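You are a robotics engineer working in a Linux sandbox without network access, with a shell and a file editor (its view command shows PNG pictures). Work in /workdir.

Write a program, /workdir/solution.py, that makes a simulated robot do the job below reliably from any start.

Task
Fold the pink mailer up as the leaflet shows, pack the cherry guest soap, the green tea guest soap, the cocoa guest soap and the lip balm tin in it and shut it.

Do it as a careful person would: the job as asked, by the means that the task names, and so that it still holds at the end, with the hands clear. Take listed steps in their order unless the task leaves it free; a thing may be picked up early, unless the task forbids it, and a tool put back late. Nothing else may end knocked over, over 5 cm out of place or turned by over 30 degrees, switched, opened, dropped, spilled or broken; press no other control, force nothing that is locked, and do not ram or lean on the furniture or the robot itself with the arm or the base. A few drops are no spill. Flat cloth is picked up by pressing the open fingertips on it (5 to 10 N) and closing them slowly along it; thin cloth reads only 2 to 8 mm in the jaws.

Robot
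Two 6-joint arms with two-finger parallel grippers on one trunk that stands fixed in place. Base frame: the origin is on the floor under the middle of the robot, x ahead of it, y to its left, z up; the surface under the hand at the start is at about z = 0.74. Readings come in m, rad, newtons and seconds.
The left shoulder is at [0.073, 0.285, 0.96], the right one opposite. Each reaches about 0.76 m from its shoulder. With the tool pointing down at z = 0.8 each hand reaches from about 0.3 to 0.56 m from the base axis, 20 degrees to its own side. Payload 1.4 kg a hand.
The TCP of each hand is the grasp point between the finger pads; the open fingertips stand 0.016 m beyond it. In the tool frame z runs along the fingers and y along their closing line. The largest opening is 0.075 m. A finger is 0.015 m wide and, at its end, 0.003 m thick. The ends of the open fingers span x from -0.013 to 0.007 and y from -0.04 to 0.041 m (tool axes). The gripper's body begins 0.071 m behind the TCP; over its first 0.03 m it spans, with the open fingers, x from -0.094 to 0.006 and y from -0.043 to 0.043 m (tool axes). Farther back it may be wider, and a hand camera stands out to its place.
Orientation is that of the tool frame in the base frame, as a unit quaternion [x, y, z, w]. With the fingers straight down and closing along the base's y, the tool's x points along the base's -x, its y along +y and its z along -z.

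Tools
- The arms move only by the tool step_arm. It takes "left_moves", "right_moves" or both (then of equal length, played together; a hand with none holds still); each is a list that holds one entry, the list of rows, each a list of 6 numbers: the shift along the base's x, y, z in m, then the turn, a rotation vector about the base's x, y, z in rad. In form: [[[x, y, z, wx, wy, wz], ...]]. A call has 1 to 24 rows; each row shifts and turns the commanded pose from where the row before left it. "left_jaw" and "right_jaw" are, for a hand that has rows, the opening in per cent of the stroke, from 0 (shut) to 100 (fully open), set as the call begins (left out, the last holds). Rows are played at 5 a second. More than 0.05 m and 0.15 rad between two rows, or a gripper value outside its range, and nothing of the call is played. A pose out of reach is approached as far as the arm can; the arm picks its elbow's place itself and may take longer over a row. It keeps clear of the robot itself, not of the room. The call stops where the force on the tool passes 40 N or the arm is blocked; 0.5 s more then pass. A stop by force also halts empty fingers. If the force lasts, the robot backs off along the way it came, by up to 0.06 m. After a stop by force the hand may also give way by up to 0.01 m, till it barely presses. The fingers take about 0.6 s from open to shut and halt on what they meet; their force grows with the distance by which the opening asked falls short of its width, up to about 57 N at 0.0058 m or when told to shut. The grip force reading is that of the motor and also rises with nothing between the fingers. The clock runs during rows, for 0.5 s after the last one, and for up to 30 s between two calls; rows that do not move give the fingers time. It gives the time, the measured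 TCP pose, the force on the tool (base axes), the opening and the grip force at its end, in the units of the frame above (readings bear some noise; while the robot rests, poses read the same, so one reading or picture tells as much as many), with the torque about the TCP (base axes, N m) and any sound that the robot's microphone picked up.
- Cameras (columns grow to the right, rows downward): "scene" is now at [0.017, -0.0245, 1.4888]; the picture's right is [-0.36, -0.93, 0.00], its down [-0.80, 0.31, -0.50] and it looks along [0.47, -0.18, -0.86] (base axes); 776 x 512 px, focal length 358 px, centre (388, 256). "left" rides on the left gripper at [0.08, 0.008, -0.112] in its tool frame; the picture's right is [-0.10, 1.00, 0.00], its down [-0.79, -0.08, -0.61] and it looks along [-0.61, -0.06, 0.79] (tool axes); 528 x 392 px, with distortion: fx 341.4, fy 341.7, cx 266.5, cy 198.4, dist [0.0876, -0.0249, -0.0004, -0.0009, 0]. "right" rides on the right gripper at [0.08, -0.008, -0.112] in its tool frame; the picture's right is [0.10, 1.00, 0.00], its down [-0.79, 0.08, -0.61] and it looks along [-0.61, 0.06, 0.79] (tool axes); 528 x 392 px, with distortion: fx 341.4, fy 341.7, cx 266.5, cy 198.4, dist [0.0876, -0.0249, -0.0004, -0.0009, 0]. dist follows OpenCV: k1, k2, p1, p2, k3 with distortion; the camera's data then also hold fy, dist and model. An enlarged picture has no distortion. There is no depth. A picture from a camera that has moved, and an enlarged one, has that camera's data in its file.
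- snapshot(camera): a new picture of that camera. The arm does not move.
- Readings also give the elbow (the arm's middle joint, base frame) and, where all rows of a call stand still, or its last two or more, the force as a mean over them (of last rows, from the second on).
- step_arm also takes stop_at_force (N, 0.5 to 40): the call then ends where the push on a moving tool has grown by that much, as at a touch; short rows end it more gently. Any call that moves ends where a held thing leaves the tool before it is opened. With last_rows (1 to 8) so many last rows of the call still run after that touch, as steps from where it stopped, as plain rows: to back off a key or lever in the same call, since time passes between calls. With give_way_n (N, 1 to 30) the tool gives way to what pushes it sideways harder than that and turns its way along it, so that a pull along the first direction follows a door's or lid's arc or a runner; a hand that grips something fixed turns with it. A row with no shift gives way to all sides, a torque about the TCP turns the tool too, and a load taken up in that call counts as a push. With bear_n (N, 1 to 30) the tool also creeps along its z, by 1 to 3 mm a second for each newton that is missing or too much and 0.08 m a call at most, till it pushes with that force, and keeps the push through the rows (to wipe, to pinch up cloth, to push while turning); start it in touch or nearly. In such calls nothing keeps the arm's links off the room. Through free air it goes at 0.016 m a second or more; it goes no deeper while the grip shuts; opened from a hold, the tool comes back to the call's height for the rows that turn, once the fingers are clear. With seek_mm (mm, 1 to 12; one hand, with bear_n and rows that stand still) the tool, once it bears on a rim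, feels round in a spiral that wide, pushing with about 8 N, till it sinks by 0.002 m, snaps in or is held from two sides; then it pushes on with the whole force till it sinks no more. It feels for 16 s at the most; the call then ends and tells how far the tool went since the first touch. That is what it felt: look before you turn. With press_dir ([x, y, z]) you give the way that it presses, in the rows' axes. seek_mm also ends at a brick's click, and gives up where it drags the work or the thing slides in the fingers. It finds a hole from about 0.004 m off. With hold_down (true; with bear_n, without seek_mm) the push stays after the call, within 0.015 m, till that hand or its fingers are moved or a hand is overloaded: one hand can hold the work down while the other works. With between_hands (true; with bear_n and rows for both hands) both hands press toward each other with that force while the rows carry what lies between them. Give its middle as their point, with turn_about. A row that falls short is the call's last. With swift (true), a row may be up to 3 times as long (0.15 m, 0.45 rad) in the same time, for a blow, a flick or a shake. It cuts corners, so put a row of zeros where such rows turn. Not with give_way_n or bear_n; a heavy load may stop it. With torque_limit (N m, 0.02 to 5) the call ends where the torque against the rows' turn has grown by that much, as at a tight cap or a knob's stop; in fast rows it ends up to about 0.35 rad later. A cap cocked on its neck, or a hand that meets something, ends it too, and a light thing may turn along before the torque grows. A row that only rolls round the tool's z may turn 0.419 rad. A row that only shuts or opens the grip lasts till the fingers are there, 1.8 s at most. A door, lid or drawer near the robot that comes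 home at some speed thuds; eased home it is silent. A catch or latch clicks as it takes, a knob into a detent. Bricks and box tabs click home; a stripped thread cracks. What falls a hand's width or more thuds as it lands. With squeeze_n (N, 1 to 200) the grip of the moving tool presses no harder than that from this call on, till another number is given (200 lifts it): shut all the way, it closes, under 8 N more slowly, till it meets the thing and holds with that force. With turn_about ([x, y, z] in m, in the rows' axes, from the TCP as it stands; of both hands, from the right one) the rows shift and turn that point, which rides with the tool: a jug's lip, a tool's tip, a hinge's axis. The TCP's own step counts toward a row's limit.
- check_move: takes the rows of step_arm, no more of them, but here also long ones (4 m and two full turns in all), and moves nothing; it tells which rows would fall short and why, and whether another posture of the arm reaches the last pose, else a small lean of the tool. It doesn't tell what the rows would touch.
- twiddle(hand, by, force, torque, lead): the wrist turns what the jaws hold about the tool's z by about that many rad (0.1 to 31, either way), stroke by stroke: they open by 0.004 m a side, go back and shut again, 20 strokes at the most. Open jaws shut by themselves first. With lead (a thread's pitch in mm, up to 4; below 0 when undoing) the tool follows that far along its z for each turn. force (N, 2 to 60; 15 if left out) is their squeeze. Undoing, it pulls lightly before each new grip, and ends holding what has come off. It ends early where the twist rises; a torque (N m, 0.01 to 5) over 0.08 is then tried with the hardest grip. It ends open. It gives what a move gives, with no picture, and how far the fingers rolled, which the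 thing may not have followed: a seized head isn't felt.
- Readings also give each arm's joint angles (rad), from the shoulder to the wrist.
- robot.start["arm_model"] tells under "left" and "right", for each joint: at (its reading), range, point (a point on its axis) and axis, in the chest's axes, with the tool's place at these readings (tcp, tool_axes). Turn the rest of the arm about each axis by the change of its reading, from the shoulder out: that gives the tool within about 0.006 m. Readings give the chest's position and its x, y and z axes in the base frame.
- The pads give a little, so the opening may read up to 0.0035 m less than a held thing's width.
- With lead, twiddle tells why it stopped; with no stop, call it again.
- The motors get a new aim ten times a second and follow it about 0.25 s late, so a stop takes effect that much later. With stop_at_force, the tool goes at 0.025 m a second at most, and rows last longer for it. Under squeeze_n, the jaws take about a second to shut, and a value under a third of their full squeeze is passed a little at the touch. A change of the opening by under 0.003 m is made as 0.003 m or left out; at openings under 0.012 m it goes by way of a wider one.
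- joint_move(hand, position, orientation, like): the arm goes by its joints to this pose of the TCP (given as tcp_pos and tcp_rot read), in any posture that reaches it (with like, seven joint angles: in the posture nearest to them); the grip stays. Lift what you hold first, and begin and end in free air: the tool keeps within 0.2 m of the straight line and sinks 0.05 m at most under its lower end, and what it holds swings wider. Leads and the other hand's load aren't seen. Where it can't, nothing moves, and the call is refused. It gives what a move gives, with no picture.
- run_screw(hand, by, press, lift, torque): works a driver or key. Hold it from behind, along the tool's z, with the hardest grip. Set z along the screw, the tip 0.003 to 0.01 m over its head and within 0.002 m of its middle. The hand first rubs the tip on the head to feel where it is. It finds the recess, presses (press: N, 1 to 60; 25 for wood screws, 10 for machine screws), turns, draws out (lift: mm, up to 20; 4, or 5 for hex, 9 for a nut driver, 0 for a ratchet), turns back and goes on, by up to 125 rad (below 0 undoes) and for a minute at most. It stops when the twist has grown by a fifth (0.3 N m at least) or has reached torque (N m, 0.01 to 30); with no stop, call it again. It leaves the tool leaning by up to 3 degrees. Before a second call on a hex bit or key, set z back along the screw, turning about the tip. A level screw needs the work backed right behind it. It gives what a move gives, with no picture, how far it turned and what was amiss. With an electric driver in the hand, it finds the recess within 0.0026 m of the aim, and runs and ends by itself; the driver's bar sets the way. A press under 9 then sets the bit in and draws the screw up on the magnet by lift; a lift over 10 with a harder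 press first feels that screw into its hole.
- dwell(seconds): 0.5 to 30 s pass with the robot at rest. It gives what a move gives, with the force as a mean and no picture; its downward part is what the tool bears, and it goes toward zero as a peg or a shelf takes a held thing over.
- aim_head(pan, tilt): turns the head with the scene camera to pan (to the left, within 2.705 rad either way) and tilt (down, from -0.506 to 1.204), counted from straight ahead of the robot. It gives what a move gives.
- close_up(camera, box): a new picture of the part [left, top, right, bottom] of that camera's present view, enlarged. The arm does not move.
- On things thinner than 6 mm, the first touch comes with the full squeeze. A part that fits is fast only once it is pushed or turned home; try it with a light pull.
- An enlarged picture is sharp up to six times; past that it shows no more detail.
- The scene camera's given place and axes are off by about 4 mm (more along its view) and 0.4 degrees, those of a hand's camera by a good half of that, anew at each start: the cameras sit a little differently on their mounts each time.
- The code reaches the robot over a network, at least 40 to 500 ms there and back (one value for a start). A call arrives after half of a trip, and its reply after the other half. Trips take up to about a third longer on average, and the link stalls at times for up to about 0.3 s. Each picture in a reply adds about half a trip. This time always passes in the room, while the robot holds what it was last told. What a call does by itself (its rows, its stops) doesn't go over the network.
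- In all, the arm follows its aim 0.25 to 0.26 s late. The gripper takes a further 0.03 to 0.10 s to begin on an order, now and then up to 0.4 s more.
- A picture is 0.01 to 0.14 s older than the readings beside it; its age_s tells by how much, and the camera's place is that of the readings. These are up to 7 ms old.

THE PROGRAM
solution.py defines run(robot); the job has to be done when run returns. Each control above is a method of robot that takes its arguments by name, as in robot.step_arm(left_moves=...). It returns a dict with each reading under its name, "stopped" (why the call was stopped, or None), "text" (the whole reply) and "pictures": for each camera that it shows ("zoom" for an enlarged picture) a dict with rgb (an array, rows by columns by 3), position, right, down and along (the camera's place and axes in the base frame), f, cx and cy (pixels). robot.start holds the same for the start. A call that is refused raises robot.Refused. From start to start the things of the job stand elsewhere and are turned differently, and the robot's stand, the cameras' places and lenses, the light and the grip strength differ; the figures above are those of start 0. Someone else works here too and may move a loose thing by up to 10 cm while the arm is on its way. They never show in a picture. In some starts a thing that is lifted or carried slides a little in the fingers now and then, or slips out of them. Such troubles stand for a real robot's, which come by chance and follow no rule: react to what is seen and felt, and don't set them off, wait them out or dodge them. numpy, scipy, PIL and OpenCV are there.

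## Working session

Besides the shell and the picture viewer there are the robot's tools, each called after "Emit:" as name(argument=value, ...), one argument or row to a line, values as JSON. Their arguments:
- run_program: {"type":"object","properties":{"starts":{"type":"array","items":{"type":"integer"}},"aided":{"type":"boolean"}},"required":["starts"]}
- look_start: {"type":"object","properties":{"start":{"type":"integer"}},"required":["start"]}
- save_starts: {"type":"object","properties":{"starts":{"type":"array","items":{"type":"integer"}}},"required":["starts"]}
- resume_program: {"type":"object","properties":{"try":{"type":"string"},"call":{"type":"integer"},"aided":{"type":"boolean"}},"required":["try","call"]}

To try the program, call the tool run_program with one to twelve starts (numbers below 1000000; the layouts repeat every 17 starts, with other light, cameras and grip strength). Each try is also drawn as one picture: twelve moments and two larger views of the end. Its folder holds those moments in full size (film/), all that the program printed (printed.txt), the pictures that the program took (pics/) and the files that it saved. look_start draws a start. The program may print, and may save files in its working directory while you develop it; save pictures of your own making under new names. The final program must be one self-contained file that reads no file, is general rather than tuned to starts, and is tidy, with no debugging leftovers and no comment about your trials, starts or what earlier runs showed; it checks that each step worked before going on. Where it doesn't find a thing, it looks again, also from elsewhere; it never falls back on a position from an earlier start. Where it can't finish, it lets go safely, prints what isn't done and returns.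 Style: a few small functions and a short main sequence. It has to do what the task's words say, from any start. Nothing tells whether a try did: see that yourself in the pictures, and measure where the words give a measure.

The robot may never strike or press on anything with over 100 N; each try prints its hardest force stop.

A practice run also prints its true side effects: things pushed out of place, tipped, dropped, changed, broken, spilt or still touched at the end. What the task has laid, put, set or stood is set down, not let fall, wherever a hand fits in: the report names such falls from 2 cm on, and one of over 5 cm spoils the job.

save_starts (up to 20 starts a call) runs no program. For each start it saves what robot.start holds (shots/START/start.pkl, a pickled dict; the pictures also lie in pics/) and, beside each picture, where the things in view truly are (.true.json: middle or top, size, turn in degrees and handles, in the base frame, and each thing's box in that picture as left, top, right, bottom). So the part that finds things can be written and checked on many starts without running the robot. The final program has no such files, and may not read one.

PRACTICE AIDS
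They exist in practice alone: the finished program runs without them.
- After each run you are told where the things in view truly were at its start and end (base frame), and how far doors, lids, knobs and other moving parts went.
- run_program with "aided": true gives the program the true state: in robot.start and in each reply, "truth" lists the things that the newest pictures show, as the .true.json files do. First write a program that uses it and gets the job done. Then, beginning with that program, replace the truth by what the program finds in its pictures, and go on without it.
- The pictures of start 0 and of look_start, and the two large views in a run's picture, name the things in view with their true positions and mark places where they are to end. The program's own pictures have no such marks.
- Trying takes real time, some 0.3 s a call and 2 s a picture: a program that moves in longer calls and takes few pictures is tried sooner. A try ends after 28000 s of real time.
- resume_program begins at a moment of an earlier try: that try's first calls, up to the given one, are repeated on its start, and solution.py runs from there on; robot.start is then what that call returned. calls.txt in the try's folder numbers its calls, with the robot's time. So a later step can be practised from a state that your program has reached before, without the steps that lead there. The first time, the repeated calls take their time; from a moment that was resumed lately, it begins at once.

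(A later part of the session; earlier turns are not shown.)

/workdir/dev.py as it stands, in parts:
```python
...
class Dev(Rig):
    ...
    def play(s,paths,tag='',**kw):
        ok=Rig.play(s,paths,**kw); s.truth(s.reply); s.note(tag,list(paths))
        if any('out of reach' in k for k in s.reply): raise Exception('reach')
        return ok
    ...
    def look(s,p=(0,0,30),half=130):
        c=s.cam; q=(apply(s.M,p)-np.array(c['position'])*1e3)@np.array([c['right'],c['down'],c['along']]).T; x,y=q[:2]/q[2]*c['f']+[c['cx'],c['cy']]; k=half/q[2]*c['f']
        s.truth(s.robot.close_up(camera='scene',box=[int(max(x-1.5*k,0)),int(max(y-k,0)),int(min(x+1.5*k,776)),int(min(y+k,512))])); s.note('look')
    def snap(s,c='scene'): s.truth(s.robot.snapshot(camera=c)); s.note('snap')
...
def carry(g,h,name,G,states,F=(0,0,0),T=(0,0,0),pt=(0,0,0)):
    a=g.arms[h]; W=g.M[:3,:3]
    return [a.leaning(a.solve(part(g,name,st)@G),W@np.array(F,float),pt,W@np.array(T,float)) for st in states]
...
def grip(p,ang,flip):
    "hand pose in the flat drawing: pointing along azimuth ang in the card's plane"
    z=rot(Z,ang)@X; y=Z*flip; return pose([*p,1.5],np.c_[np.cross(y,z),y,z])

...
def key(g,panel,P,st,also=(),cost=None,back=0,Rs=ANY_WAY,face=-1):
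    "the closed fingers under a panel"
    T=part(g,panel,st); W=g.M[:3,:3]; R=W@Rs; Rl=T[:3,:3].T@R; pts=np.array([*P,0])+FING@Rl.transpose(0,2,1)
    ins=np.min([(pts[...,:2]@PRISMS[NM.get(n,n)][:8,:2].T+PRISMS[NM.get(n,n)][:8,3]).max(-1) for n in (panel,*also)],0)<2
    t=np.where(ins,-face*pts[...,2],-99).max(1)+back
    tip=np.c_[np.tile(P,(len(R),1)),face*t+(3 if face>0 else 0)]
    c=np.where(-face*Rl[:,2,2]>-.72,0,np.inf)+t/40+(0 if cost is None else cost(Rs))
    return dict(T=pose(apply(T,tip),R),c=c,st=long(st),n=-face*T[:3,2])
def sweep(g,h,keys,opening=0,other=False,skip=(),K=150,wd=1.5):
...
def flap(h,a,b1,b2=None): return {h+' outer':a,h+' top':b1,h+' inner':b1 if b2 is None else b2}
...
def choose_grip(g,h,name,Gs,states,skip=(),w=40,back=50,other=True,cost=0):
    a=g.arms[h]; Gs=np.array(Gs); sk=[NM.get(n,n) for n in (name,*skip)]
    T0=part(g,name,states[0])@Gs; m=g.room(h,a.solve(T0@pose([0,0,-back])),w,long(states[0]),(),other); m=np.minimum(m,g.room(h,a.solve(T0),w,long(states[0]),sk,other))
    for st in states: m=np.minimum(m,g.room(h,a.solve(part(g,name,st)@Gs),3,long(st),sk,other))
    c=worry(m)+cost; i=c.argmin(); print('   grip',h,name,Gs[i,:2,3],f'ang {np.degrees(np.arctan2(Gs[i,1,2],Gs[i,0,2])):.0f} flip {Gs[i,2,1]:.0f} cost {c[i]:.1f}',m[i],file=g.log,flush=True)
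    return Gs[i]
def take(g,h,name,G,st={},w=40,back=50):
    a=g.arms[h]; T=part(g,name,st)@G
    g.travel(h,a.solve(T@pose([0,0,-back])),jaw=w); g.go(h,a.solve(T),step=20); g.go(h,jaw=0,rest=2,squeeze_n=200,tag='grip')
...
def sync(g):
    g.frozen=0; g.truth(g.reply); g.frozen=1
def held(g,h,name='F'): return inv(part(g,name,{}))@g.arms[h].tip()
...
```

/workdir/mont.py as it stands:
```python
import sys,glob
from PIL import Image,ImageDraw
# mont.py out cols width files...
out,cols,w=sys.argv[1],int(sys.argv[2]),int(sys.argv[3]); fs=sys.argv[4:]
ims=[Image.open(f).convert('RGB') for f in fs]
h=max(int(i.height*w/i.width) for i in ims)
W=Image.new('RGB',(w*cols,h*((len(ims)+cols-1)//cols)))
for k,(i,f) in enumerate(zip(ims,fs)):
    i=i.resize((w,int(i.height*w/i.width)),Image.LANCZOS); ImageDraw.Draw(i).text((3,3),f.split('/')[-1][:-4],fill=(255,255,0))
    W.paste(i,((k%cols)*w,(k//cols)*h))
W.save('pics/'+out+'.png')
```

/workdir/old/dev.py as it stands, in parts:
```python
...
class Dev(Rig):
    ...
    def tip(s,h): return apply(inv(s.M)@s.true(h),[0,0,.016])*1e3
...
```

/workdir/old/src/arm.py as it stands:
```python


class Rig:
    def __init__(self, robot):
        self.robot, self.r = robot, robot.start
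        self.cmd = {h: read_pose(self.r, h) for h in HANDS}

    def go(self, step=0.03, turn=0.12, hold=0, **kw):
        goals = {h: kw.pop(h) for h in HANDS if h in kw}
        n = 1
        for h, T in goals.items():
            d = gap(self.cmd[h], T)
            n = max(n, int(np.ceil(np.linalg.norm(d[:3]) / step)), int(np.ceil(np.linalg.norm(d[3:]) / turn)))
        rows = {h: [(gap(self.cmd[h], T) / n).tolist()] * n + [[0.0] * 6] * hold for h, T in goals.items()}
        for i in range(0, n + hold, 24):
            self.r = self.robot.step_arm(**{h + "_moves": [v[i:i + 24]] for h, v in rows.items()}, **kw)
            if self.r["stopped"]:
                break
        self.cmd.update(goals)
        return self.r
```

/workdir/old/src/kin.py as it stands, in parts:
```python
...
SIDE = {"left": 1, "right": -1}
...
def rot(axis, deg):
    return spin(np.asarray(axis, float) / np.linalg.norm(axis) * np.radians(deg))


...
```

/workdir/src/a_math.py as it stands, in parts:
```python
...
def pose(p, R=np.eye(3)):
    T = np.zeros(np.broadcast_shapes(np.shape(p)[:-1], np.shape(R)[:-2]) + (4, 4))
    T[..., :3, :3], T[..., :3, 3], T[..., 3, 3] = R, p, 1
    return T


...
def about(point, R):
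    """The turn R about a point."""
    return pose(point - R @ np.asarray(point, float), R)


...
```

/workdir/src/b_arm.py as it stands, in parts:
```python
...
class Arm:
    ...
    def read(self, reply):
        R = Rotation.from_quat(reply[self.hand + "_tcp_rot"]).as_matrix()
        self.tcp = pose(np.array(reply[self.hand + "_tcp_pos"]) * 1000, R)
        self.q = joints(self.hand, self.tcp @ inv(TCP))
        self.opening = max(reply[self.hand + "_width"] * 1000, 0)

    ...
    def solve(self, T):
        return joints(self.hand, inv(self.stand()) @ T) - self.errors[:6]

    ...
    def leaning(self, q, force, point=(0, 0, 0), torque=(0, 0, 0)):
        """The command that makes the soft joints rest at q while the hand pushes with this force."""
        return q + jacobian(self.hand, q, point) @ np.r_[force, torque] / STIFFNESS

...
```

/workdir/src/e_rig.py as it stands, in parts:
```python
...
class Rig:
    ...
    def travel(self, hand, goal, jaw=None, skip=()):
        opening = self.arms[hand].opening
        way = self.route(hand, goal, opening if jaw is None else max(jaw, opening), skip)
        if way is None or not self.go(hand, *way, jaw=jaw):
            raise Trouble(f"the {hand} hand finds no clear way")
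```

```bash
cd /workdir; cat dev.py
```

```text
import glob,pickle,os,copy,time
for _f in sorted(glob.glob('/workdir/src/*.py')): exec(compile(open(_f).read(),_f,'exec'))
np.set_printoptions(precision=1,suppress=True,linewidth=200)
NM={'F':'front','B':'back','LID':'lid','T':'tuck','lo':'left outer','lt':'left top','li':'left inner','ro':'right outer','rt':'right top','ri':'right inner','lfe':'left front ear','rfe':'right front ear','lbe':'left back ear','rbe':'right back ear','lw':'left wing','rw':'right wing'}
SN={v:k for k,v in NM.items()}
def tname(n):
    n=n[12:].replace(' wall','').replace('lid wing','wing'); return 'tuck' if 'tuck' in n else n
def sn(a): return np.sin(np.radians(a))
def cs(a): return np.cos(np.radians(a))
def long(a): return {NM.get(k,k):v for k,v in a.items()}
class Spy:
    def __init__(s,robot,n): s.robot,s.n,s.start,s.Refused=robot,n,robot.start,robot.Refused
    def __getattr__(s,k):
        def f(**kw):
            s.n+=1
            return getattr(s.robot,k)(**kw)
        return f
class Dev(Rig):
    def __init__(s,robot,start,resume=None):
        Rig.__init__(s,Spy(robot,resume[1] if resume else 0)); s.log=open('log.txt','w'); s.states={}; s.last=None
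        cal=pickle.load(open(f'/workdir/cal_{start}.pkl','rb'))
        for h in SIDE: e=cal[h][:17].copy(); e[12:15]*=1e3; s.arms[h].errors=e
        if resume:
            st=pickle.load(open(f'/workdir/runs/{resume[0]}/states.pkl','rb')); s.states={k:v for k,v in st.items() if k<=resume[1]}
            arms,s.M,s.cam,s.angles,s.clutter=copy.deepcopy(s.states[max(s.states)])
            for h in SIDE: s.arms[h].__dict__.update(arms[h])
        else: s.cam={k:v for k,v in robot.start['pictures']['scene'].items() if k!='rgb'}
        s.truth(robot.start)
    def truth(s,r):
        s.seen={}
        for t in r.get('truth') or []:
            if t['name']=='pink mailer':
                s.mt=(t['centre'],t['yaw'],t['tilt'])
                if not getattr(s,'frozen',0) and t['tilt']<3: s.M=pose([*np.array(t['centre'][:2])*1e3,740],rot(Z,t['yaw']+90))
            elif 'now' in t: s.seen[tname(t['name'])]=t['now']
            elif 'board' in t['name']: s.clutter[t['name']]=prism([(-40,-100),(40,-100),(40,100),(-40,100)],0,26)@inv(pose([*np.array(t['centre'][:2])*1e3,740],rot(Z,t['yaw'])))
        s.changed={k:v for k,v in s.seen.items() if abs(v-s.angles.get(k,0))>.4}
        s.angles.update(s.changed)
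    def at(s,h): return (inv(s.M)@s.arms[h].tip())[:3,3]
    def note(s,tag='',hands=()):
        o=f"{s.robot.n} {tag} "+' '.join(f"{h[0]}{s.at(h)} P{s.arms[h].push()@s.M[:3,:3]}"+(f" w{s.arms[h].opening:.1f}/{s.reply[h+'_finger_force']:.0f}" if s.arms[h].opening>1 else '') for h in hands)
        o+=' '+' '.join(f'{SN.get(k,k)}={v:g}' for k,v in s.changed.items())
        if s.last!=getattr(s,'mt',None): o+=f' M{s.mt}'; s.last=s.mt
        if hands:
            if s.reply['stopped']: o+=f" STOP {s.reply['stopped'][:260]}"
            for k,v in s.reply.items():
                if 'sound' in k or 'micro' in k or 'reach' in k or 'heard' in k: o+=f' [{k}: {v}]'
        print(o,file=s.log,flush=True)
        s.states[s.robot.n]=copy.deepcopy(({h:vars(a) for h,a in s.arms.items()},s.M,s.cam,s.angles,s.clutter)); pickle.dump(s.states,open('states.pkl','wb'))
    def play(s,paths,tag='',**kw):
        ok=Rig.play(s,paths,**kw); s.truth(s.reply); s.note(tag,list(paths))
        if any('out of reach' in k for k in s.reply): raise Exception('reach')
        return ok
    def q(s,h,p,R): return s.arms[h].solve(s.M@pose(p,R))
    def mv(s,h,p,R,tag='',F=(0,0,0),**kw):
        return s.go(h,s.arms[h].leaning(s.q(h,p,R),s.M[:3,:3]@F),tag=tag,**kw)
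    def fly(s,h,p,R,jaw=None): s.travel(h,s.q(h,p,R),jaw)
    def press(s,h,F,tag='press',q=None,**kw):
        a=s.arms[h]; s.go(h,a.leaning(a.q if q is None else q,s.M[:3,:3]@F),tag=tag,**kw)
    def servo(s,h,p,R,tag='',n=1,cap=12,**kw):
        a=s.arms[h]
        for i in range(n):
            s.go(h,s.q(h,p,R)+(a.aim-a.q)*(1 if i else .9),tag=tag,**kw)
            if norm(a.push())>cap: return False
            if norm(s.at(h)-p)<1.5: break
        return True
    def hold(s,h,p,R,N=20,jaw=0,up=30):
        s.fly(h,(*p,up),R,jaw); s.mv(h,(*p,6),R); s.mv(h,(*p,0),R,F=[0,0,-5]); s.press(h,[0,0,-N])
    def look(s,p=(0,0,30),half=130):
        c=s.cam; q=(apply(s.M,p)-np.array(c['position'])*1e3)@np.array([c['right'],c['down'],c['along']]).T; x,y=q[:2]/q[2]*c['f']+[c['cx'],c['cy']]; k=half/q[2]*c['f']
        s.truth(s.robot.close_up(camera='scene',box=[int(max(x-1.5*k,0)),int(max(y-k,0)),int(min(x+1.5*k,776)),int(min(y+k,512))])); s.note('look')
    def snap(s,c='scene'): s.truth(s.robot.snapshot(camera=c)); s.note('snap')
    def pt(s,name,p,**kw): return apply(frames(np.eye(4),{**s.angles,**long(kw)})[NM.get(name,name)],p)
    def pick(s,h,keys,pref=None,opening=0,other=True,skip=(),cands=None):
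        "keys: (tip, angles[, turn])"
        R=ANY_WAY if cands is None else np.array(cands)
        sc=np.zeros(len(R)) if pref is None else pref(R)
        idx=np.nonzero(sc>-50)[0]; m=np.full((len(idx),5),999.)
        for k in keys:
            P=k[0](R[idx]) if callable(k[0]) else k[0]
            m=np.minimum(m,s.room(h,s.q(h,P,(k[2] if len(k)>2 else np.eye(3))@R[idx]),opening,long(k[1]),[NM.get(k,k) for k in skip],other))
        v=np.minimum(m/[12,25,15,12,30],1).min(1)*10+sc[idx]+np.minimum(m/[30,50,30,30,60],1).sum(1)*.3
        i=v.argmax(); B=R[idx[i]]
        print('   pick',h,f'lean {np.degrees(np.arccos(-B[2,2])):.0f} toward {np.degrees(np.arctan2(B[1,2],B[0,2])):.0f} x-az {np.degrees(np.arctan2(B[1,0],B[0,0])):.0f}',m[i],file=s.log,flush=True)
        return B
    def pinch(s,h,A,d,R0,tilt,w=63,N=22,S=12,look=False,slide=8):
        "A: tip place of inner finger (2d), d: unit direction toward the edge"
        d=np.array([*d,0.]); ax=np.cross(d,Z); A=np.array([*A,3.]); arm=s.arms[h]
        def at(a,w,dz=0): Rt=rot(ax,a); return A+Rt@d*w/2+[0,0,dz],Rt@R0
        s.fly(h,*at(-2.5,w,30),jaw=75); s.servo(h,*at(-2.5,w,10),n=3)
        s.mv(h,*at(-2.5,w,0),F=[0,0,-6]); s.mv(h,*at(-2.5,w,0),F=[0,0,-N])
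        s.go(h,jaw=w-slide,rest=3,squeeze_n=200); s.go(h,jaw=0,rest=4,squeeze_n=S)
        w2=arm.opening; A=A+d*(w-w2-2); side=np.sign(R0[:,1]@d)
        for a in np.linspace(0,tilt,4)[1:]:
            s.go(h,arm.leaning(s.q(h,*at(a,w2+2)),[0,0,-N],[0,-side*w2/2,0],s.M[:3,:3]@ax*150),tag=f'tilt{a:.0f}',turn=.1)
        if look: s.look(at(0,w)[0],90)
        s.mv(h,*at(tilt,w2,3),'open',jaw=75,rest=2); 
        p,R=at(tilt,w2,10); s.mv(h,p-R[:,2]*25,R,'off')
TWO=[rot(Z,y)@rot(Y,l)@DOWN for y in range(0,360,15) for l in range(-50,51,10)]

def drag(s,h,P,R,goal,N=8):
    s.hold(h,P,R,N=N,jaw=75); a=s.arms[h]; T=a.tip(); D=goal@inv(s.M); d=gap(s.M,goal); way=[]
    for f in np.linspace(0,1,5)[1:]:
        Mi=pose(s.M[:3,3]+f*d[:3],spin(f*d[3:])@s.M[:3,:3]); way.append(a.leaning(a.solve(Mi@inv(s.M)@T),np.r_[d[:2]/norm(d[:2])*N*.45*(f<1),-N]))
    s.go(h,*way,tag='drag',step=15)
def arc(s,h,hold,R,panel,P,angs,Rad,T,N,ff=.5,tag='',off=np.zeros(3),**kw):
    a=s.arms[h]; b=s.arms[OTHER[h]]; name=NM.get(panel,panel); par,at,ax,_=PANELS[name]; A=[];B=[]
    for an,r,t in zip(angs,np.broadcast_to(Rad,len(angs)),np.broadcast_to(T,len(angs))):
        p=s.pt(panel,P,**{panel:an}); c=s.pt(par,[*at,1.5]); w=frames(np.eye(4),s.angles)[par][:3,:3]@ax
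        rad=p-c; rad-=w*(rad@w); rad/=norm(rad); F=s.M[:3,:3]@(-r*rad+t*np.cross(w,rad))
        A.append(a.leaning(s.q(h,p+off,R),F,R.T@-off)); B.append(b.leaning(hold,[*(-ff*F[:2]),-N]))
    return s.play({h:A,OTHER[h]:B},tag=tag or f'arc{angs[-1]}',**kw)
Dev.drag=drag; Dev.arc=arc

def pinch(s,h,E,d,R0,tilt,N,S,Rp,L=63,M=250,steps=(10,20,30,38),inset=8):
    "E: point on the edge (2d), d: outward unit direction"
    d=np.array([*d,0.]); ax=np.cross(d,Z); arm=s.arms[h]; side=np.sign(R0[:,1]@d); W=s.M[:3,:3]; name=None
    A=np.array([*E,3.])-d*(L+inset)
    def at(a,w,dz=0): Rt=rot(ax,a); return A+Rt@d*w/2+[0,0,dz],Rt@R0
    s.fly(h,*at(-2.5,75,25),jaw=75); s.servo(h,*at(-2.5,75,9),n=3)
    s.go(h,arm.leaning(s.q(h,*at(-2.5,75)),[0,0,-6],[0,-side*18,0]))
    w=L+inset
    s.go(h,arm.leaning(s.q(h,*at(-2.5,w)),[0,0,-N],[0,-side*24,0]),arm.leaning(s.q(h,*at(-2.5,w)),[0,0,-N]-W@d*Rp,[0,-side*30,0]),rest=1)
    s.go(h,jaw=0,rest=5,squeeze_n=S,tag=f'N{N} S{S} R{Rp}')
    for a in steps:
        s.go(h,arm.leaning(s.q(h,*at(a,w)),[0,0,-N]-W@d*Rp,[0,-side*w/2,0],W@ax*M*min(1,a/25)),tag=f'tilt{a:.0f}',turn=.06)
        if arm.opening<40: break
    s.go(h,s.q(h,*at(a,w,3)),jaw=75,rest=1); p,R=at(a,w,10); s.mv(h,p-R[:,2]*20,R,'off')
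Dev.pinch=pinch

HOLDS=np.array([tool(y,l,t) for l in range(0,51,10) for t in range(0,360 if l else 1,20) for y in range(0,360,30)])
def lean_many(h,q,F):
    fr=chain(h,q); sg=SIDE[h]
    J=np.stack([np.cross(f[:,:3,:3]@ax,fr[6][:,:3,3]-f[:,:3,3]) for f,ax in zip(fr,(-sg*Z,Y,Y,Y,-sg*X,-sg*Z))],1)
    return J@np.array(F,float)/STIFFNESS
def holder(s,h,spots,keys,N=15,skip=(),opening=0):
    "keys: (q of the other arm, its opening, angles)"
    a=s.arms[h]; b=s.arms[OTHER[h]]; t0=time.time()
    P=np.array([(*p[:2],3.) for p in spots]); cost=np.repeat([p[2] if len(p)>2 else 0 for p in spots],len(HOLDS))
    T=pose(P[:,None],HOLDS[None]).reshape(-1,4,4); q=a.solve(s.M@T)
    dq=lean_many(h,q,[0,0,-N]); lag=abs(dq[:,3:5]).max(1)
    ok=(np.minimum(q-LOW,HIGH-q).min(1)>.12)&(np.minimum(q+dq-LOW,HIGH-q-dq).min(1)>.08)&(lag<.135); T,q,dq,lag,cost=T[ok],q[ok],dq[ok],lag[ok],cost[ok]
    m=np.full((len(q),5),999.); B=a.balls(q,opening); C=spheres(h,q+dq,opening)
    for qo,op,ang in keys:
        m=np.minimum(m,s.room(h,q,opening,long(ang),skip,False)); m[:,4]=np.minimum(m[:,4],np.minimum(arm_gap(B,b.balls(qo,op))+5,arm_gap(C,spheres(b.hand,qo,op))))
    v=np.minimum(m/[15,25,12,10,35],1).min(1)*10+np.minimum(m/[30,50,30,30,60],1).sum(1)*.3-lag*5-cost
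    i=v.argmax(); R=T[i,:3,:3]
    print('   holder',h,T[i,:2,3],f'lean {np.degrees(np.arccos(-R[2,2])):.0f} toward {np.degrees(np.arctan2(R[1,2],R[0,2])):.0f} lag {lag[i]:.2f}',m[i],f'{time.time()-t0:.1f}s',file=s.log,flush=True)
    return T[i,:2,3],R
def hold(s,h,p,R,N=15,jaw=0,up=25):
    a=s.arms[h]; s.fly(h,(*p,up),R,jaw); s.go(h,s.q(h,(*p,9),R)+(a.aim-a.q)*.5)
    s.go(h,a.leaning(s.q(h,(*p,2),R),[0,0,-4]),step=4,turn=.02); s.press(h,[0,0,-N],step=8,turn=.06); return a.q
Dev.holder=holder; Dev.hold=hold

class Walk:
    def __init__(k,g,h,E,d,R0,w=40):
        k.g,k.h,k.E,k.d,k.R0,k.w=g,h,np.array([*E,1.]),np.array([*d,0.]),R0,w; side=np.sign(R0[:,1]@k.d)
        k.S=np.array([6,side*w/2,0]); k.L=np.array([-6,side*w/2,0]); k.ax=np.cross(k.d,Z)
    def ori(k,psi,gam,lam): R0=k.R0; return rot(k.ax,-lam)@rot(np.cross(R0[:,0],Z),-gam)@rot(np.cross(R0[:,0],-k.d),-psi)@R0
    def q(k,p,R,pt): return k.g.q(k.h,p-R@pt,R)
    def step(k,p,R,F,tag,pt,hq=None,N=15,**kw):
        g=k.g; arm=g.arms[k.h]; F=g.M[:3,:3]@np.array(F,float); P={k.h:[arm.leaning(k.q(p,R,pt),F,pt)]}
        if hq is not None: P[OTHER[k.h]]=[g.arms[OTHER[k.h]].leaning(hq,[*(-.4*F[:2]),-N])]
        g.play(P,tag=tag,**{'step':6,'turn':.08,**kw})
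        T=inv(g.M)@arm.tip(); print('      S',apply(T,k.S),'L',apply(T,k.L),file=g.log)
    def run(k,Rad=4,lift=10,lam=32,hq=None,N=15,gam=25):
        g,h,E,d,L=k.g,k.h,k.E,k.d,k.L; arm=g.arms[h]; R=k.ori(7,0,6)
        g.servo(h,E+d*8+[0,0,10]-R@L,R,n=2)
        g.go(h,arm.leaning(k.q(E+d*6-Z,R,L),[0,0,-3],L),step=4,turn=.02)
        k.step(E-Z,R,-d*Rad-2*Z,'butt',L,hq,N,rest=1)
        k.step(E+lift*Z,R,-d*Rad+.5*Z,'lift',L,hq,N)
        k.step(E+lift*Z,k.ori(7,gam,6),-d*Rad+.5*Z,'roll',L,hq,N)
        k.step(E+(lift-3)*Z,k.ori(0,gam,lam),-d*Rad+.5*Z,'lean',L,hq,N)

class Fake:
    Refused=Exception
    def __init__(s,n):
        s.start=pickle.load(open(f'/workdir/shots/{n}/start.pkl','rb'))
        import json; j=json.load(open(f'/workdir/shots/{n}/pics/000_scene.true.json')); s.start['truth']=j if isinstance(j,list) else j.get('things',j)
def offline(n):
    import sys; os.makedirs('/tmp/off',exist_ok=True); os.chdir('/tmp/off')
    g=Dev(Fake(n),14); g.log=sys.stdout
    for a in g.arms.values(): a.errors[:]=0
    return g

def trial(k,hq,N,Rad=5,lift=8,psi=7,gam=25,lam0=6,lam=30,psi2=-3,sg=1,turn=.14,pre=0):
    "sg=1: L leads and S drops; -1: S leads and L drops"
    g,h,E,d=k.g,k.h,k.E,k.d; arm=g.arms[h]; o=g.arms[OTHER[h]]; A,B=(k.L,k.S)[::sg]; W=g.M[:3,:3]
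    ori=lambda p,ga,l:k.ori(sg*p,sg*ga,l)
    lean=lambda p,R,F,pt:arm.leaning(k.q(p,R,pt),W@np.array(F,float),pt)
    R=ori(psi,pre,lam0); log=g.log; g.log=open('detail.txt','a')
    g.go(h,k.q(E+d*10+10*Z,R,A))
    g.go(h,lean(E+d*7-Z,R,[0,0,-3],A),step=4,turn=.02)
    H=o.leaning(hq,[*(.4*Rad*(W@d)[:2]),-N])
    g.play({h:[lean(E-Z,R,-d*Rad-2*Z,A)],o.hand:[H]},step=8,turn=.06); z0=apply(inv(g.M)@arm.tip(),A)
    F=-d*Rad+.5*Z; top=E+lift*Z
    way=[lean(top,R,F+3*Z,A),lean(top,ori(psi,gam,lam0),F+2*Z,A),lean(top,ori(psi2,gam,lam),F*.6+2*Z,A)]
    g.go(h,*way,turn=turn); b1=g.angles.get('back',0); p1=apply(inv(g.M)@arm.tip(),B)
    g.go(h,lean(E+2*Z,ori(psi2,gam,lam),-d*3,B),step=10); b2=g.angles.get('back',0); p2=apply(inv(g.M)@arm.tip(),B)
    g.go(h,k.q(E+d*20+8*Z,ori(psi2,gam,lam),B))
    g.log=log; print(f'R{Rad} lift{lift} psi{psi} gam{gam} lam0={lam0} sg{sg} pre{pre}: butt',z0,'walk',b1,p1,'under',b2,p2,'rest',g.angles.get('back',0),g.angles.get('front',0),g.mt,file=log,flush=True)

def pinch2(s,h,E,d,R0,N,S,L=60,inset=7,M=70,steps=(10,25,40,55),fly=True):
    d=np.array([*d,0.]); ax=np.cross(d,Z); arm=s.arms[h]; side=np.sign(R0[:,1]@d); W=s.M[:3,:3]
    A=np.array([*E,3.])-d*(L+inset); w=L+inset
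    def at(a,w,dz=0): Rt=rot(ax,a); return A+Rt@d*w/2+[0,0,dz],Rt@R0
    if fly: s.fly(h,*at(-2.5,75,25),jaw=75)
    s.servo(h,*at(-2.5,75,9),n=2)
    s.go(h,arm.leaning(s.q(h,*at(-2.5,75,-1)),[0,0,-5]),step=4,turn=.02)
    s.go(h,arm.leaning(s.q(h,*at(-2.5,75)),[0,0,-N],[0,-side*24,0]),step=8,turn=.06)
    s.go(h,arm.leaning(s.q(h,*at(-2.5,w)),[0,0,-N],[0,-side*24,0]),jaw=0,rest=6,squeeze_n=S,tag=f'N{N} S{S}')
    for a in steps:
        r=L*np.array([cs(a),sn(a)])+[inset,0]; t=np.degrees(np.arctan2(r[1],r[0]))
        s.go(h,arm.leaning(s.q(h,*at(t,norm(r))),[0,0,-N],[0,-side*w/2,0],W@ax*M*min(1,a/25)),tag=f'tilt{a:.0f}',turn=.08)
        if arm.opening<40: break
    s.go(h,s.q(h,*at(t,w,3)),jaw=75,rest=1,squeeze_n=200); p,R=at(t,w,10); s.mv(h,p-R[:,2]*30,R,'off')
Dev.pinch2=pinch2

def cam(k,hq,N,Rad=3,psi=8,gam=30,lam0=9,lam=32,psi2=-3,sg=1,turn=.08,Fz=2,pan='back',lift=0):
    g,h,E,d=k.g,k.h,k.E*[1,1,0],k.d; arm=g.arms[h]; o=g.arms[OTHER[h]]; A,B=(k.L,k.S)[::sg]; W=g.M[:3,:3]
    ori=lambda p,ga,l:k.ori(sg*p,sg*ga,l)
    lean=lambda p,R,F,pt:arm.leaning(k.q(p,R,pt),W@np.array(F,float),pt)
    R=ori(psi,0,lam0); log=g.log; g.log=open('detail.txt','a')
    g.go(h,k.q(E+d*14+8*Z,R,A),jaw=k.w)
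    g.go(h,lean(E+d*9-Z,R,[0,0,-3],A),step=5,turn=.03)
    H=o.leaning(hq,[*(.4*Rad*(W@d)[:2]),-N]); F=-d*(Rad+.4*Fz)-Fz*Z
    g.play({h:[lean(E-Z,R,F,A)],o.hand:[H]},step=8,turn=.06); T=inv(g.M)@arm.tip(); z0=apply(T,A); P=apply(T,B)
    st=lambda:f"{g.angles.get(pan,0):.1f}/{g.angles.get('front' if pan=='back' else pan.replace('outer','inner'),0):.1f}"
    up=lift*Z
    way=[lean(P+up,R,F*[1,1,-.5],B)] if lift else []
    way+=[lean(P+up,ori(psi,gam*.7,lam0),F,B),lean(P+up,ori(psi2,gam,lam),F,B)]
    g.go(h,*way,turn=turn); b1=st(); p1=apply(inv(g.M)@arm.tip(),B)
    g.go(h,lean(E-d*6,ori(psi2,gam,lam+8),-d*3.5-Z,B),step=8); b2=st(); p2=apply(inv(g.M)@arm.tip(),B)
    g.go(h,k.q(E+d*15+6*Z,ori(psi2,gam,lam-10),B))
    r=st()
    g.go(h,k.q(E-d*12+25*Z,ori(0,0,15),B)); g.go(h,lean(E-d*12+Z,ori(0,0,15),[0,0,-4],B),step=8); g.go(h,k.q(E+25*Z,ori(0,0,15),B))
    g.log=log; print(f'R{Rad} psi{psi} gam{gam} lam0={lam0} sg{sg} lift{lift} turn{turn}: butt',z0,'cam',b1,p1,'up',b2,p2,'rest',r,'flat',st(),file=log,flush=True)

def enter(k,hq,N,Rad=5.5,psi=8,gam=28,lam0=9,lam=34,sg=1,lam2=40):
    g,h,E,d=k.g,k.h,k.E*[1,1,0],k.d; arm=g.arms[h]; o=g.arms[OTHER[h]]; A,B=(k.L,k.S)[::sg]; W=g.M[:3,:3]
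    ori=lambda p,ga,l:k.ori(sg*p,sg*ga,l)
    lean=lambda p,R,F,pt:arm.leaning(k.q(p,R,pt),W@np.array(F,float),pt)
    R=ori(psi,0,lam0)
    g.travel(h,k.q(E+d*12+25*Z,R,A),jaw=75); g.go(h,k.q(E+d*12+8*Z,R,A)+(arm.aim-arm.q)*.5)
    g.go(h,lean(E+d*9-Z,R,[0,0,-3],A),step=5,turn=.03)
    H=o.leaning(hq,[*(.4*Rad*(W@d)[:2]),-N]); F=-d*(Rad+.8)-2*Z
    g.play({h:[lean(E-Z,R,F,A)],o.hand:[H]},step=8,turn=.06,tag='butt'); P=apply(inv(g.M)@arm.tip(),B)
    g.go(h,lean(P,ori(psi,gam*.7,lam0),F,B),lean(P,ori(-3,gam,lam),F,B),lean(P,ori(0,gam,lam2),F*.8,B),turn=.11,tag='cam')
def swung(p,b,f): return apply(about([64,0,1.5],rot(Y,b))@frames(np.eye(4),{'front':f})['front'],p)
def park(g,h,**kw): g.travel(h,joints(h,pose([330,330*SIDE[h],920],tool(0))),**kw)
def leave(g,h,up=30,**kw):
    a=g.arms[h]; g.go(h,a.q,a.solve(pose(up*Z)@a.tip()),tag='leave',**kw)

def part(g,name,st): st=long(st); return frames(st.get('floor',g.M),{**g.angles,**st})[NM.get(name,name)]
def carry(g,h,name,G,states,F=(0,0,0),T=(0,0,0),pt=(0,0,0)):
    a=g.arms[h]; W=g.M[:3,:3]
    return [a.leaning(a.solve(part(g,name,st)@G),W@np.array(F,float),pt,W@np.array(T,float)) for st in states]
def tipped(M,b,at=-64): return M@about([at,0,0],rot(Y,b))
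def rolled(M,b,at): return M@about([0,at,0],rot(X,b))
def grip(p,ang,flip):
    "hand pose in the flat drawing: pointing along azimuth ang in the card's plane"
    z=rot(Z,ang)@X; y=Z*flip; return pose([*p,1.5],np.c_[np.cross(y,z),y,z])

GOOD=np.array([14,25,12,10,30.])
def worry(m): 
    x=np.maximum(1-m/GOOD,0); return (x*x*8+x*2).sum(-1)+np.maximum(1-m/(2.5*GOOD),0).sum(-1)*.3
FING=np.array([(x,y*s_,z) for z,xs,y in ((0,(-6,6),3),(-10,(-14,6),4),(-20,(-23,6),5.5),(-30,(-31,6),7),(-42,(-41,6),11)) for x in xs for s_ in (1,-1)],float)
def key(g,panel,P,st,also=(),cost=None,back=0,Rs=ANY_WAY,face=-1):
    "the closed fingers under a panel"
    T=part(g,panel,st); W=g.M[:3,:3]; R=W@Rs; Rl=T[:3,:3].T@R; pts=np.array([*P,0])+FING@Rl.transpose(0,2,1)
    ins=np.min([(pts[...,:2]@PRISMS[NM.get(n,n)][:8,:2].T+PRISMS[NM.get(n,n)][:8,3]).max(-1) for n in (panel,*also)],0)<2
    t=np.where(ins,-face*pts[...,2],-99).max(1)+back
    tip=np.c_[np.tile(P,(len(R),1)),face*t+(3 if face>0 else 0)]
    c=np.where(-face*Rl[:,2,2]>-.72,0,np.inf)+t/40+(0 if cost is None else cost(Rs))
    return dict(T=pose(apply(T,tip),R),c=c,st=long(st),n=-face*T[:3,2])
def sweep(g,h,keys,opening=0,other=False,skip=(),K=150,wd=1.5):
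    a=g.arms[h]; best=None; t0=time.time()
    for k in keys:
        q=a.solve(k['T']); ok=(np.minimum(q-LOW,HIGH-q).min(1)>.08)&np.isfinite(k['c']); q=q[ok]; idx=np.nonzero(ok)[0]
        m=g.room(h,q,k.get('w',opening),k['st'],[NM.get(n,n) for n in k.get('skip',skip)],other); c=worry(m)+k['c'][ok]
        if best is not None:
            D=(q*q).sum(1)[:,None]+(pq*pq).sum(1)-2*q@pq.T; D=D*wd+best; frm=D.argmin(1); c=c+D.min(1)
        else: frm=np.zeros(len(q),int)
        top=np.argsort(c)[:K*4]; best,pq=c[top],q[top]; k.update(q=pq,frm=frm[top],m=m[top],idx=idx[top])
    i=0; out=[]
    for k in keys[::-1]:
        R=g.M[:3,:3].T@k['T'][k['idx'][i],:3,:3]; out.append((k['q'][i],f"lean {np.degrees(np.arccos(-R[2,2])):.0f} to {np.degrees(np.arctan2(R[1,2],R[0,2])):.0f} x{np.degrees(np.arctan2(R[1,0],R[0,0])):.0f} {k['m'][i]}")); i=k['frm'][i]
    print(f'   sweep {h} cost {best[0]:.1f} {time.time()-t0:.1f}s',*['\n       '+o[1] for o in out[::-1]],file=g.log,flush=True)
    return [o[0] for o in out[::-1]],best[0]
def back_keys(g,h,B0):
    s=SIDE[h]; wn=h+' wing'; ks=[key(g,'lid',(195,s*175),{'B':B0},(wn,),back=0)]
    ks=[key(g,'lid',(195,s*v),{'B':B,'LID':L},(wn,),back=bk) for B,L,v,bk in ((B0,0,125,8),(B0+12,6,115,0),(50,13,108,0),(72,13,98,0),(92,13,85,0),(108,13,78,0))]
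    return ks

def ear_keys(g,h,end,st={}):
    s=SIDE[h]; n=f'{h} {end} ear'; sg=1 if end=='back' else -1
    return [key(g,n,(sg*(64+hh),s*(99.8+r)),{**st,n:e},back=bk) for e,hh,r,bk in ((0,32,44,9),(0,32,44,0),(35,34,44,0),(70,36,42,0),(105,36,40,0))]
def ear_keys(g,h,end,st={}):
    s=SIDE[h]; n=f'{h} {end} ear'; sg=1 if end=='back' else -1; B0=g.angles['back']; e0=g.angles.get(n,0)
    return [key(g,n,(sg*(64+hh),s*(99.8+r)),{**st,n:e,**({'B':B} if sg>0 else {})},back=bk) for e,hh,r,bk,B in ((e0,28,44,10,B0),(e0,28,44,0,B0),(25,24,44,0,88),(55,24,44,0,92),(85,28,42,0,90),(120,30,40,0,85))]
def side_R(g,h,lam,pitch,yaw=0): return rot(X,-SIDE[h]*lam)@rot(Y,-pitch)@tool(yaw)
def flap(h,a,b1,b2=None): return {h+' outer':a,h+' top':b1,h+' inner':b1 if b2 is None else b2}
def moved(k,d): return dict(k,T=pose(np.array(d,float))@k['T'])
def sideq(g,o,u,v,z,lam=0,w=0,F=(0,0),pitch=22):
    s=SIDE[o]; R=side_R(g,o,lam,pitch*(1-lam/50)); pt=np.array([0,-s*w/2,0]); q=g.q(o,np.array([u,s*v,z])-R@pt,R)
    return g.arms[o].leaning(q,g.M[:3,:3]@[0,s*F[0],F[1]],pt)
def choose_grip(g,h,name,Gs,states,skip=(),w=40,back=50,other=True,cost=0):
    a=g.arms[h]; Gs=np.array(Gs); sk=[NM.get(n,n) for n in (name,*skip)]
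    T0=part(g,name,states[0])@Gs; m=g.room(h,a.solve(T0@pose([0,0,-back])),w,long(states[0]),(),other); m=np.minimum(m,g.room(h,a.solve(T0),w,long(states[0]),sk,other))
    for st in states: m=np.minimum(m,g.room(h,a.solve(part(g,name,st)@Gs),3,long(st),sk,other))
    c=worry(m)+cost; i=c.argmin(); print('   grip',h,name,Gs[i,:2,3],f'ang {np.degrees(np.arctan2(Gs[i,1,2],Gs[i,0,2])):.0f} flip {Gs[i,2,1]:.0f} cost {c[i]:.1f}',m[i],file=g.log,flush=True)
    return Gs[i]
def take(g,h,name,G,st={},w=40,back=50):
    a=g.arms[h]; T=part(g,name,st)@G
    g.travel(h,a.solve(T@pose([0,0,-back])),jaw=w); g.go(h,a.solve(T),step=20); g.go(h,jaw=0,rest=2,squeeze_n=200,tag='grip')
def drop(g,h,w=30,back=55):
    a=g.arms[h]; g.go(h,a.q); g.go(h,jaw=w,rest=1); g.go(h,a.solve(a.tip()@pose([0,0,-back])),tag='let go')

def sync(g):
    g.frozen=0; g.truth(g.reply); g.frozen=1
def held(g,h,name='F'): return inv(part(g,name,{}))@g.arms[h].tip()
def ears(g,o,G):
    h=OTHER[o]; arm=g.arms[o]
    g.go(h,*carry(g,h,'F',G,[{'F':88}],F=[0,0,-9]),tag='press')
    for end in ('front','back'):
        ks=ear_keys(g,o,end); qs,c=sweep(g,o,ks,other=True)
        g.travel(o,arm.solve(arm.tip(qs[0])@pose([0,0,-35])),jaw=0); g.go(o,qs[0])
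        g.go(o,*[arm.leaning(q,k['n']*2) for q,k in zip(qs[2:],ks[2:])],step=20,tag=end)
        g.go(o,arm.solve(pose([0,0,45])@arm.tip()@pose([0,0,-25])),tag='off')
def lift_flap(g,o,G):
    h=OTHER[o]; arm=g.arms[o]; s=SIDE[o]; c=o[0]
    up={'floor':g.M@about([0,-s*237,0],rot(X,s*8)),'F':62}
    g.go(h,*carry(g,h,'F',G,[{'F':62}],F=[0,0,-2]),*carry(g,h,'F',G,[up]),tag='roll')
    n=c+'i'; P=(-42,s*215); al=(c+'o',c+'t'); cost=lambda R:abs(R[:,0,1])*1.5
    k0=key(g,n,P,up,al,cost,back=6)
    ks=[moved(k0,g.M[:3,:3]@[0,s*38,0]),k0,key(g,n,P,{'F':62,**flap(o,14,0)},al,cost)]+[key(g,n,(-42,s*v),{'F':F,**flap(o,a,3)},al,cost) for a,v,F in ((35,212,62),(55,208,65),(75,205,72))]
    qs,_=sweep(g,o,ks,other=True,skip=(c+'fe',c+'be'))
    g.angles['floor']=up['floor']; g.travel(o,qs[0],jaw=0); del g.angles['floor']; g.go(o,qs[1])
    g.play({h:carry(g,h,'F',G,[{'F':62}],F=[0,0,-9]),o:[arm.leaning(qs[2],ks[2]['n']*1.5)]},step=10,tag='down')
    for q,k in zip(qs[3:],ks[3:]):
        g.play({h:carry(g,h,'F',G,[{'F':k['st']['front']}],F=-k['n']@g.M[:3,:3]*[1,1,0]*1.5+[0,0,-9]),o:[arm.leaning(q,k['n']*1.5)]},step=15,tag='up')

def pkey(g,P,st,normal,Rs=ANY_WAY,cost=0):
    "closed fingertips at P (box frame), pushing along normal"
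    R=g.M[:3,:3]@Rs; d=Rs[:,:,2]@normal
    return dict(T=pose(apply(g.M,P),R),c=np.where(d>-.1,0,np.inf)+cost,st=long(st),n=g.M[:3,:3]@normal)
def back_ear_keys(g,h):
    s=SIDE[h]; n=f'{h} back ear'; B0=g.angles['back']; ks=[key(g,n,(92,s*143.8),{n:g.angles.get(n,0),'B':B0},back=10)]
    for u,v,B in ((68,142,75),(48,135,75),(42,115,65),(42,82,58)):
        d=np.array([u-64,38.5]); nn=d@[-sn(B),cs(B)]; e=np.degrees(np.arctan2(nn,v-99.8)); st={n:e,'B':B}
        ks.append(pkey(g,(u,s*v,40),st,g.M[:3,:3].T@part(g,n,st)[:3,2]))
    return ks
def ears(g,o,G):
    h=OTHER[o]; arm=g.arms[o]
    g.go(h,*carry(g,h,'F',G,[{'F':72}],F=[0,0,-9]),tag='press')
    for end in ('front','back'):
        ks=ear_keys(g,o,end) if end=='front' else back_ear_keys(g,o); qs,c=sweep(g,o,ks,other=True)
        g.travel(o,arm.solve(arm.tip(qs[0])@pose([0,0,-35])),jaw=0); g.go(o,qs[0])
        g.go(o,*[arm.leaning(q,k['n']*2) for q,k in zip(qs[1:],ks[1:])],step=20,tag=end)
        g.go(o,arm.solve(pose([0,0,45])@arm.tip()@pose([0,0,-25])),tag='off')
def lift_flap(g,o,G):
    h=OTHER[o]; arm=g.arms[o]; s=SIDE[o]; c=o[0]
    up={'floor':g.M@about([0,-s*103,0],rot(X,s*13)),'F':62}
    g.go(h,*carry(g,h,'F',G,[{'F':62}],F=[0,0,-2]),*carry(g,h,'F',G,[up],F=[0,0,-3],T=[s*100,0,0]),tag='roll')
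    n=c+'i'; al=(c+'o',c+'t'); cost=lambda R:abs(R[:,0,1])*1.5
    ks=[key(g,n,(-42,s*v),{'F':F,**flap(o,a,3)},al,cost) for a,v,F in ((17,210,62),(35,212,62),(55,208,65),(75,205,72))]
    qs,_=sweep(g,o,ks,other=True,skip=(c+'fe',c+'be'))
    g.angles['floor']=up['floor']; g.travel(o,arm.solve(arm.tip(qs[0])@pose([0,0,-45])),jaw=0); del g.angles['floor']; g.go(o,qs[0])
    g.go(h,*carry(g,h,'F',G,[{'F':62}],F=[0,0,-9]),step=15,tag='down')
    for q,k in zip(qs[1:],ks[1:]):
        g.play({h:carry(g,h,'F',G,[{'F':k['st']['front']}],F=-k['n']@g.M[:3,:3]*[1,1,0]*1.5+[0,0,-9]),o:[arm.leaning(q,k['n']*1.5)]},step=15,tag='up')

def rollq(g,o,v,z,pitch,lam=0,w=75,F=(0,0),uf=-65.5,chk=True):
    s=SIDE[o]; R=rot(X,-s*lam)@rot(Y,-pitch)@tool(-90*s); pt=np.array([0,s*w/2,0])
    q=g.q(o,np.array([uf+(w if w else 37.5)*cs(pitch),s*v,z])-R@pt,R)
    if chk: print('    ',v,z,g.room(o,q,w,skip=[NM[o[0]+k] for k in ('o','t','i','fe','be')]+['front']),file=g.log)
    return g.arms[o].leaning(q,g.M[:3,:3]@[0,s*F[0],F[1]],pt)
def glide(g,h,q,n=4):
    a=g.arms[h]; A=a.tip(a.aim); d=gap(A,a.tip(q))
    return [a.solve(pose(A[:3,3]+f*d[:3],spin(f*d[3:])@A[:3,:3])) for f in np.linspace(0,1,n+1)[1:]]

def rollq(g,o,u,v,z,az,pitch,lam=0,w=75,F=(0,0),chk=True):
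    "az: 0 = straddling the side wall, 90 = second finger toward the front; (u,v,z) is the rolling fingertip"
    s=SIDE[o]; R=rot(X,-s*lam)@rot(Y,-pitch)@tool(s*az); pt=np.array([0,-s*w/2,0])
    if u is None: u=-64+w*abs(R[0,1])+6*abs(R[0,0])
    q=g.q(o,np.array([u,s*v,z])-R@pt,R)
    if chk: print('    ',round(u),v,z,'2nd',np.array([u,s*v,z])-2*R@pt,g.room(o,q,w,skip=[NM[o[0]+k] for k in ('o','t','i','fe','be')]+['front']),file=g.log)
    return g.arms[o].leaning(q,g.M[:3,:3]@[0,s*F[0],F[1]],pt)

def pickR(g,h,cands,pts,w,skip=(),st={},other=True,off=(0,0,0)):
    "cands: (label, R[, cost]); pts: tip places"
    R=np.array([c[1] for c in cands]); T=pose(np.array(pts,float)[:,None]-R@np.array(off,float),R[None])
    m=g.room(h,g.arms[h].solve(g.M@T),w,long(st),[NM.get(k,k) for k in skip],other).min(0); c=worry(m)+np.array([k[2] if len(k)>2 else 0 for k in cands]); i=c.argmin()
    print('   pick',h,cands[i][0],f'{c[i]:.1f}',m[i],file=g.log,flush=True); return R[i]
def ori(s,az,pitch,lam): return rot(X,-s*lam)@rot(Y,-pitch)@tool(s*az)
def seat(g,o,v=99.5):
    s=SIDE[o]; arm=g.arms[o]
    R=pickR(g,o,[((az,p),ori(s,az,p,0),p/50) for az in (70,90,110,-70,-90,-110) for p in (0,10,20)],[(-15,s*v,68)],0)
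    g.travel(o,g.q(o,(-15,s*v,92),R),jaw=0); g.servo(o,(-15,s*v,76),R,n=2)
    for N in (6,15,24):
        g.go(o,arm.leaning(g.q(o,(-15,s*v,67),R),[0,0,-N]),step=6,turn=.04,rest=1,tag=f'N{N}')
    leave(g,o)
```

```bash
cd /workdir
cat > solution.py <<'E'
exec(open('/workdir/dev.py').read())
def run(robot):
    g=Dev(robot,14,('100_start14',173)); h='left'; o='right'; arm=g.arms[o]; s=SIDE[o]; sync(g)
    g.snap(); sync(g)
    up={'floor':g.M@about([0,-s*103,0],rot(X,s*13))}
    G=choose_grip(g,h,'F',[grip((-100,v),a,f) for v in (30,45) for a in (-40,-30,-20,-10,0,10,20) for f in (1,-1)],[{},up],other=False,cost=0)
    take(g,h,'F',G); G=held(g,h); F=g.angles['front']
    g.go(h,*carry(g,h,'F',G,[{'F':F}],F=[0,0,-10]),tag='press')
    for end,sg in (('front',-1),('back',1)):
        n=f'{o} {end} ear'; e0=g.angles[n]
        ks=[key(g,n,(sg*(64+hh),s*(99.8+r)),{n:e},back=bk) for e,hh,r,bk in ((e0,28,44,10),(e0,28,44,0),(85,28,42,0),(115,30,40,0),(140,32,38,0))]
        qs,c=sweep(g,o,ks,other=True)
        g.travel(o,arm.solve(arm.tip(qs[0])@pose([0,0,-35])),jaw=0); g.go(o,qs[0])
        g.go(o,*[arm.leaning(q,k['n']*2) for q,k in zip(qs[2:],ks[2:])],step=20,tag=end)
        g.go(o,*qs[-2:1:-1],arm.solve(pose([0,0,45])@arm.tip(qs[2])@pose([0,0,-25])),tag='off')
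    g.look((0,-100,50),150)
    c=o[0]
    g.go(h,*carry(g,h,'F',G,[up],F=[0,0,-3],T=[s*100,0,0]),tag='roll')
    n=c+'i'; al=(c+'o',c+'t'); cost=lambda R:abs(R[:,0,1])*1.5
    ks=[key(g,n,(-20,s*v),{**flap(o,a,3)},al,cost) for a,v in ((17,210),(25,212),(35,212),(55,208),(75,205))]
    qs,_=sweep(g,o,ks,other=True,skip=(c+'fe',c+'be'))
    g.angles['floor']=up['floor']; g.travel(o,arm.solve(arm.tip(qs[0])@pose([0,0,-45])),jaw=0); del g.angles['floor']; g.go(o,qs[0])
    g.go(h,*carry(g,h,'F',G,[{}],F=[0,0,-12]),step=15,tag='down')
    for q,k in zip(qs[1:],ks[1:]):
        g.play({h:carry(g,h,'F',G,[{'F':F}],F=-k['n']@g.M[:3,:3]*[1,1,0]*1.5+[0,0,-12]),o:[arm.leaning(q,k['n']*1.5)]},step=15,tag='up')
    g.look((0,-100,50),150)
E
cat last.sh
```

```text
d=$(ls -d runs/* | sort | tail -1); echo $d; cat $d/log.txt; f=$(ls $d/pics/*zoom*.png 2>/dev/null | grep -v /000_); [ -n "$f" ] && python3 mont.py m ${1:-2} ${2:-600} $f
```

Emit:
resume_program(
  try="runs/100_start14",
  call=173,
  aided=true,
)

```text
start 14: the program ran to its end; ended at 298 s after 23 calls; force stops 0; side effects: mailer front is still touched; mailer right inner is still touched; picture: runs/101_start14/film.png
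truly, at the start (base frame, m): pink mailer middle [0.412, -0.109, 0.741], turned -109.0 degrees; cherry guest soap middle [0.509, 0.232, 0.757], turned 64.0 degrees; pink mailer inside top [0.416, -0.11, 0.743], turned -109.0 degrees; green tea guest soap middle [0.419, 0.276, 0.757], turned 64.0 degrees; cocoa guest soap middle [0.371, -0.4, 0.757], turned -90.0 degrees; lip balm tin middle [0.471, -0.4, 0.757], turned -90.0 degrees; pink mailer right outer wall middle [0.367, -0.236, 0.741], turned to 0.0 degrees (shut 90.0, open 0.0); pink mailer right wall top middle [0.356, -0.269, 0.741], turned to 0.0 degrees (shut 90.0, open 0.0); pink mailer right inner wall middle [0.344, -0.302, 0.741], turned to 0.0 degrees (shut 90.0, open 0.0); pink mailer right back ear middle [0.458, -0.261, 0.741], turned to 0.0 degrees (shut 90.0, open 0.0); pink mailer right front ear middle [0.28, -0.199, 0.741], turned to -0.0 degrees (shut 90.0, open 0.0); sample board middle [0.421, -0.4, 0.744], turned -90.0 degrees; pink mailer back wall middle [0.502, -0.14, 0.741], turned to -0.0 degrees (shut 90.0, open 0.0); pink mailer front wall middle [0.322, -0.077, 0.741], turned to 0.0 degrees (shut 90.0, open 0.0); pink mailer right lid wing middle [0.554, -0.281, 0.741], turned to 0.0 degrees (shut 90.0, open 0.0); pink mailer left front ear middle [0.365, 0.044, 0.741], turned to -0.0 degrees (shut 90.0, open 0.0)
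truly, at the end (base frame, m): pink mailer middle [0.415, -0.097, 0.742], turned -110.0 degrees; cherry guest soap middle [0.509, 0.233, 0.757], turned 66.0 degrees; pink mailer inside top [0.419, -0.099, 0.743], turned -110.0 degrees; green tea guest soap middle [0.419, 0.276, 0.757], turned 64.0 degrees; cocoa guest soap middle [0.371, -0.4, 0.757], turned -90.0 degrees; lip balm tin middle [0.471, -0.4, 0.757], turned -90.0 degrees; pink mailer right inner wall middle [0.37, -0.219, 0.83], turned to 5.5 degrees (shut 90.0, open 0.0); pink mailer front wall middle [0.353, -0.074, 0.773], turned to 85.9 degrees (shut 90.0, open 0.0); pink mailer right wall top middle [0.367, -0.227, 0.797], turned to 44.3 degrees (shut 90.0, open 0.0); pink mailer left front ear middle [0.414, 0.01, 0.774], turned to 89.5 degrees (shut 90.0, open 0.0); pink mailer right front ear middle [0.344, -0.18, 0.774], turned to 84.7 degrees (shut 90.0, open 0.0); pink mailer left wall top middle [0.45, -0.003, 0.804], turned to 91.3 degrees (shut 90.0, open 0.0); pink mailer right outer wall middle [0.373, -0.211, 0.768], turned to 55.6 degrees (shut 90.0, open 0.0); pink mailer left inner wall middle [0.448, -0.007, 0.773], turned to 88.1 degrees (shut 90.0, open 0.0); pink mailer left outer wall middle [0.451, 0.0, 0.773], turned to 89.5 degrees (shut 90.0, open 0.0); pink mailer right lid wing middle [0.443, -0.231, 0.868], turned to 1.3 degrees (shut 90.0, open 0.0)
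truly, parts that move: pink mailer right outer wall turns from 90 (shut) to 0 (open) degrees: 0 at the start, 0 to 55.6 on the way, 55.6 at the end; pink mailer right wall top turns from 90 (shut) to 0 (open) degrees: 0 at the start, -1.3 to 45.9 on the way, 44.3 at the end; pink mailer right inner wall turns from 90 (shut) to 0 (open) degrees: 0 at the start, -1 to 13.2 on the way, 5.5 at the end; pink mailer right back ear turns from 90 (shut) to 0 (open) degrees: 0 at the start, 0 to 139.7 on the way, 74.8 at the end; pink mailer right front ear turns from 90 (shut) to 0 (open) degrees: -0 at the start, -0 to 144.6 on the way, 84.7 at the end; pink mailer back wall turns from 90 (shut) to 0 (open) degrees: -0 at the start, -0 to 90.2 on the way, 90.1 at the end; pink mailer front wall turns from 90 (shut) to 0 (open) degrees: 0 at the start, 0 to 86.9 on the way, 85.9 at the end; pink mailer right lid wing turns from 90 (shut) to 0 (open) degrees: 0 at the start, 0 to 1.3 on the way, 1.3 at the end
```

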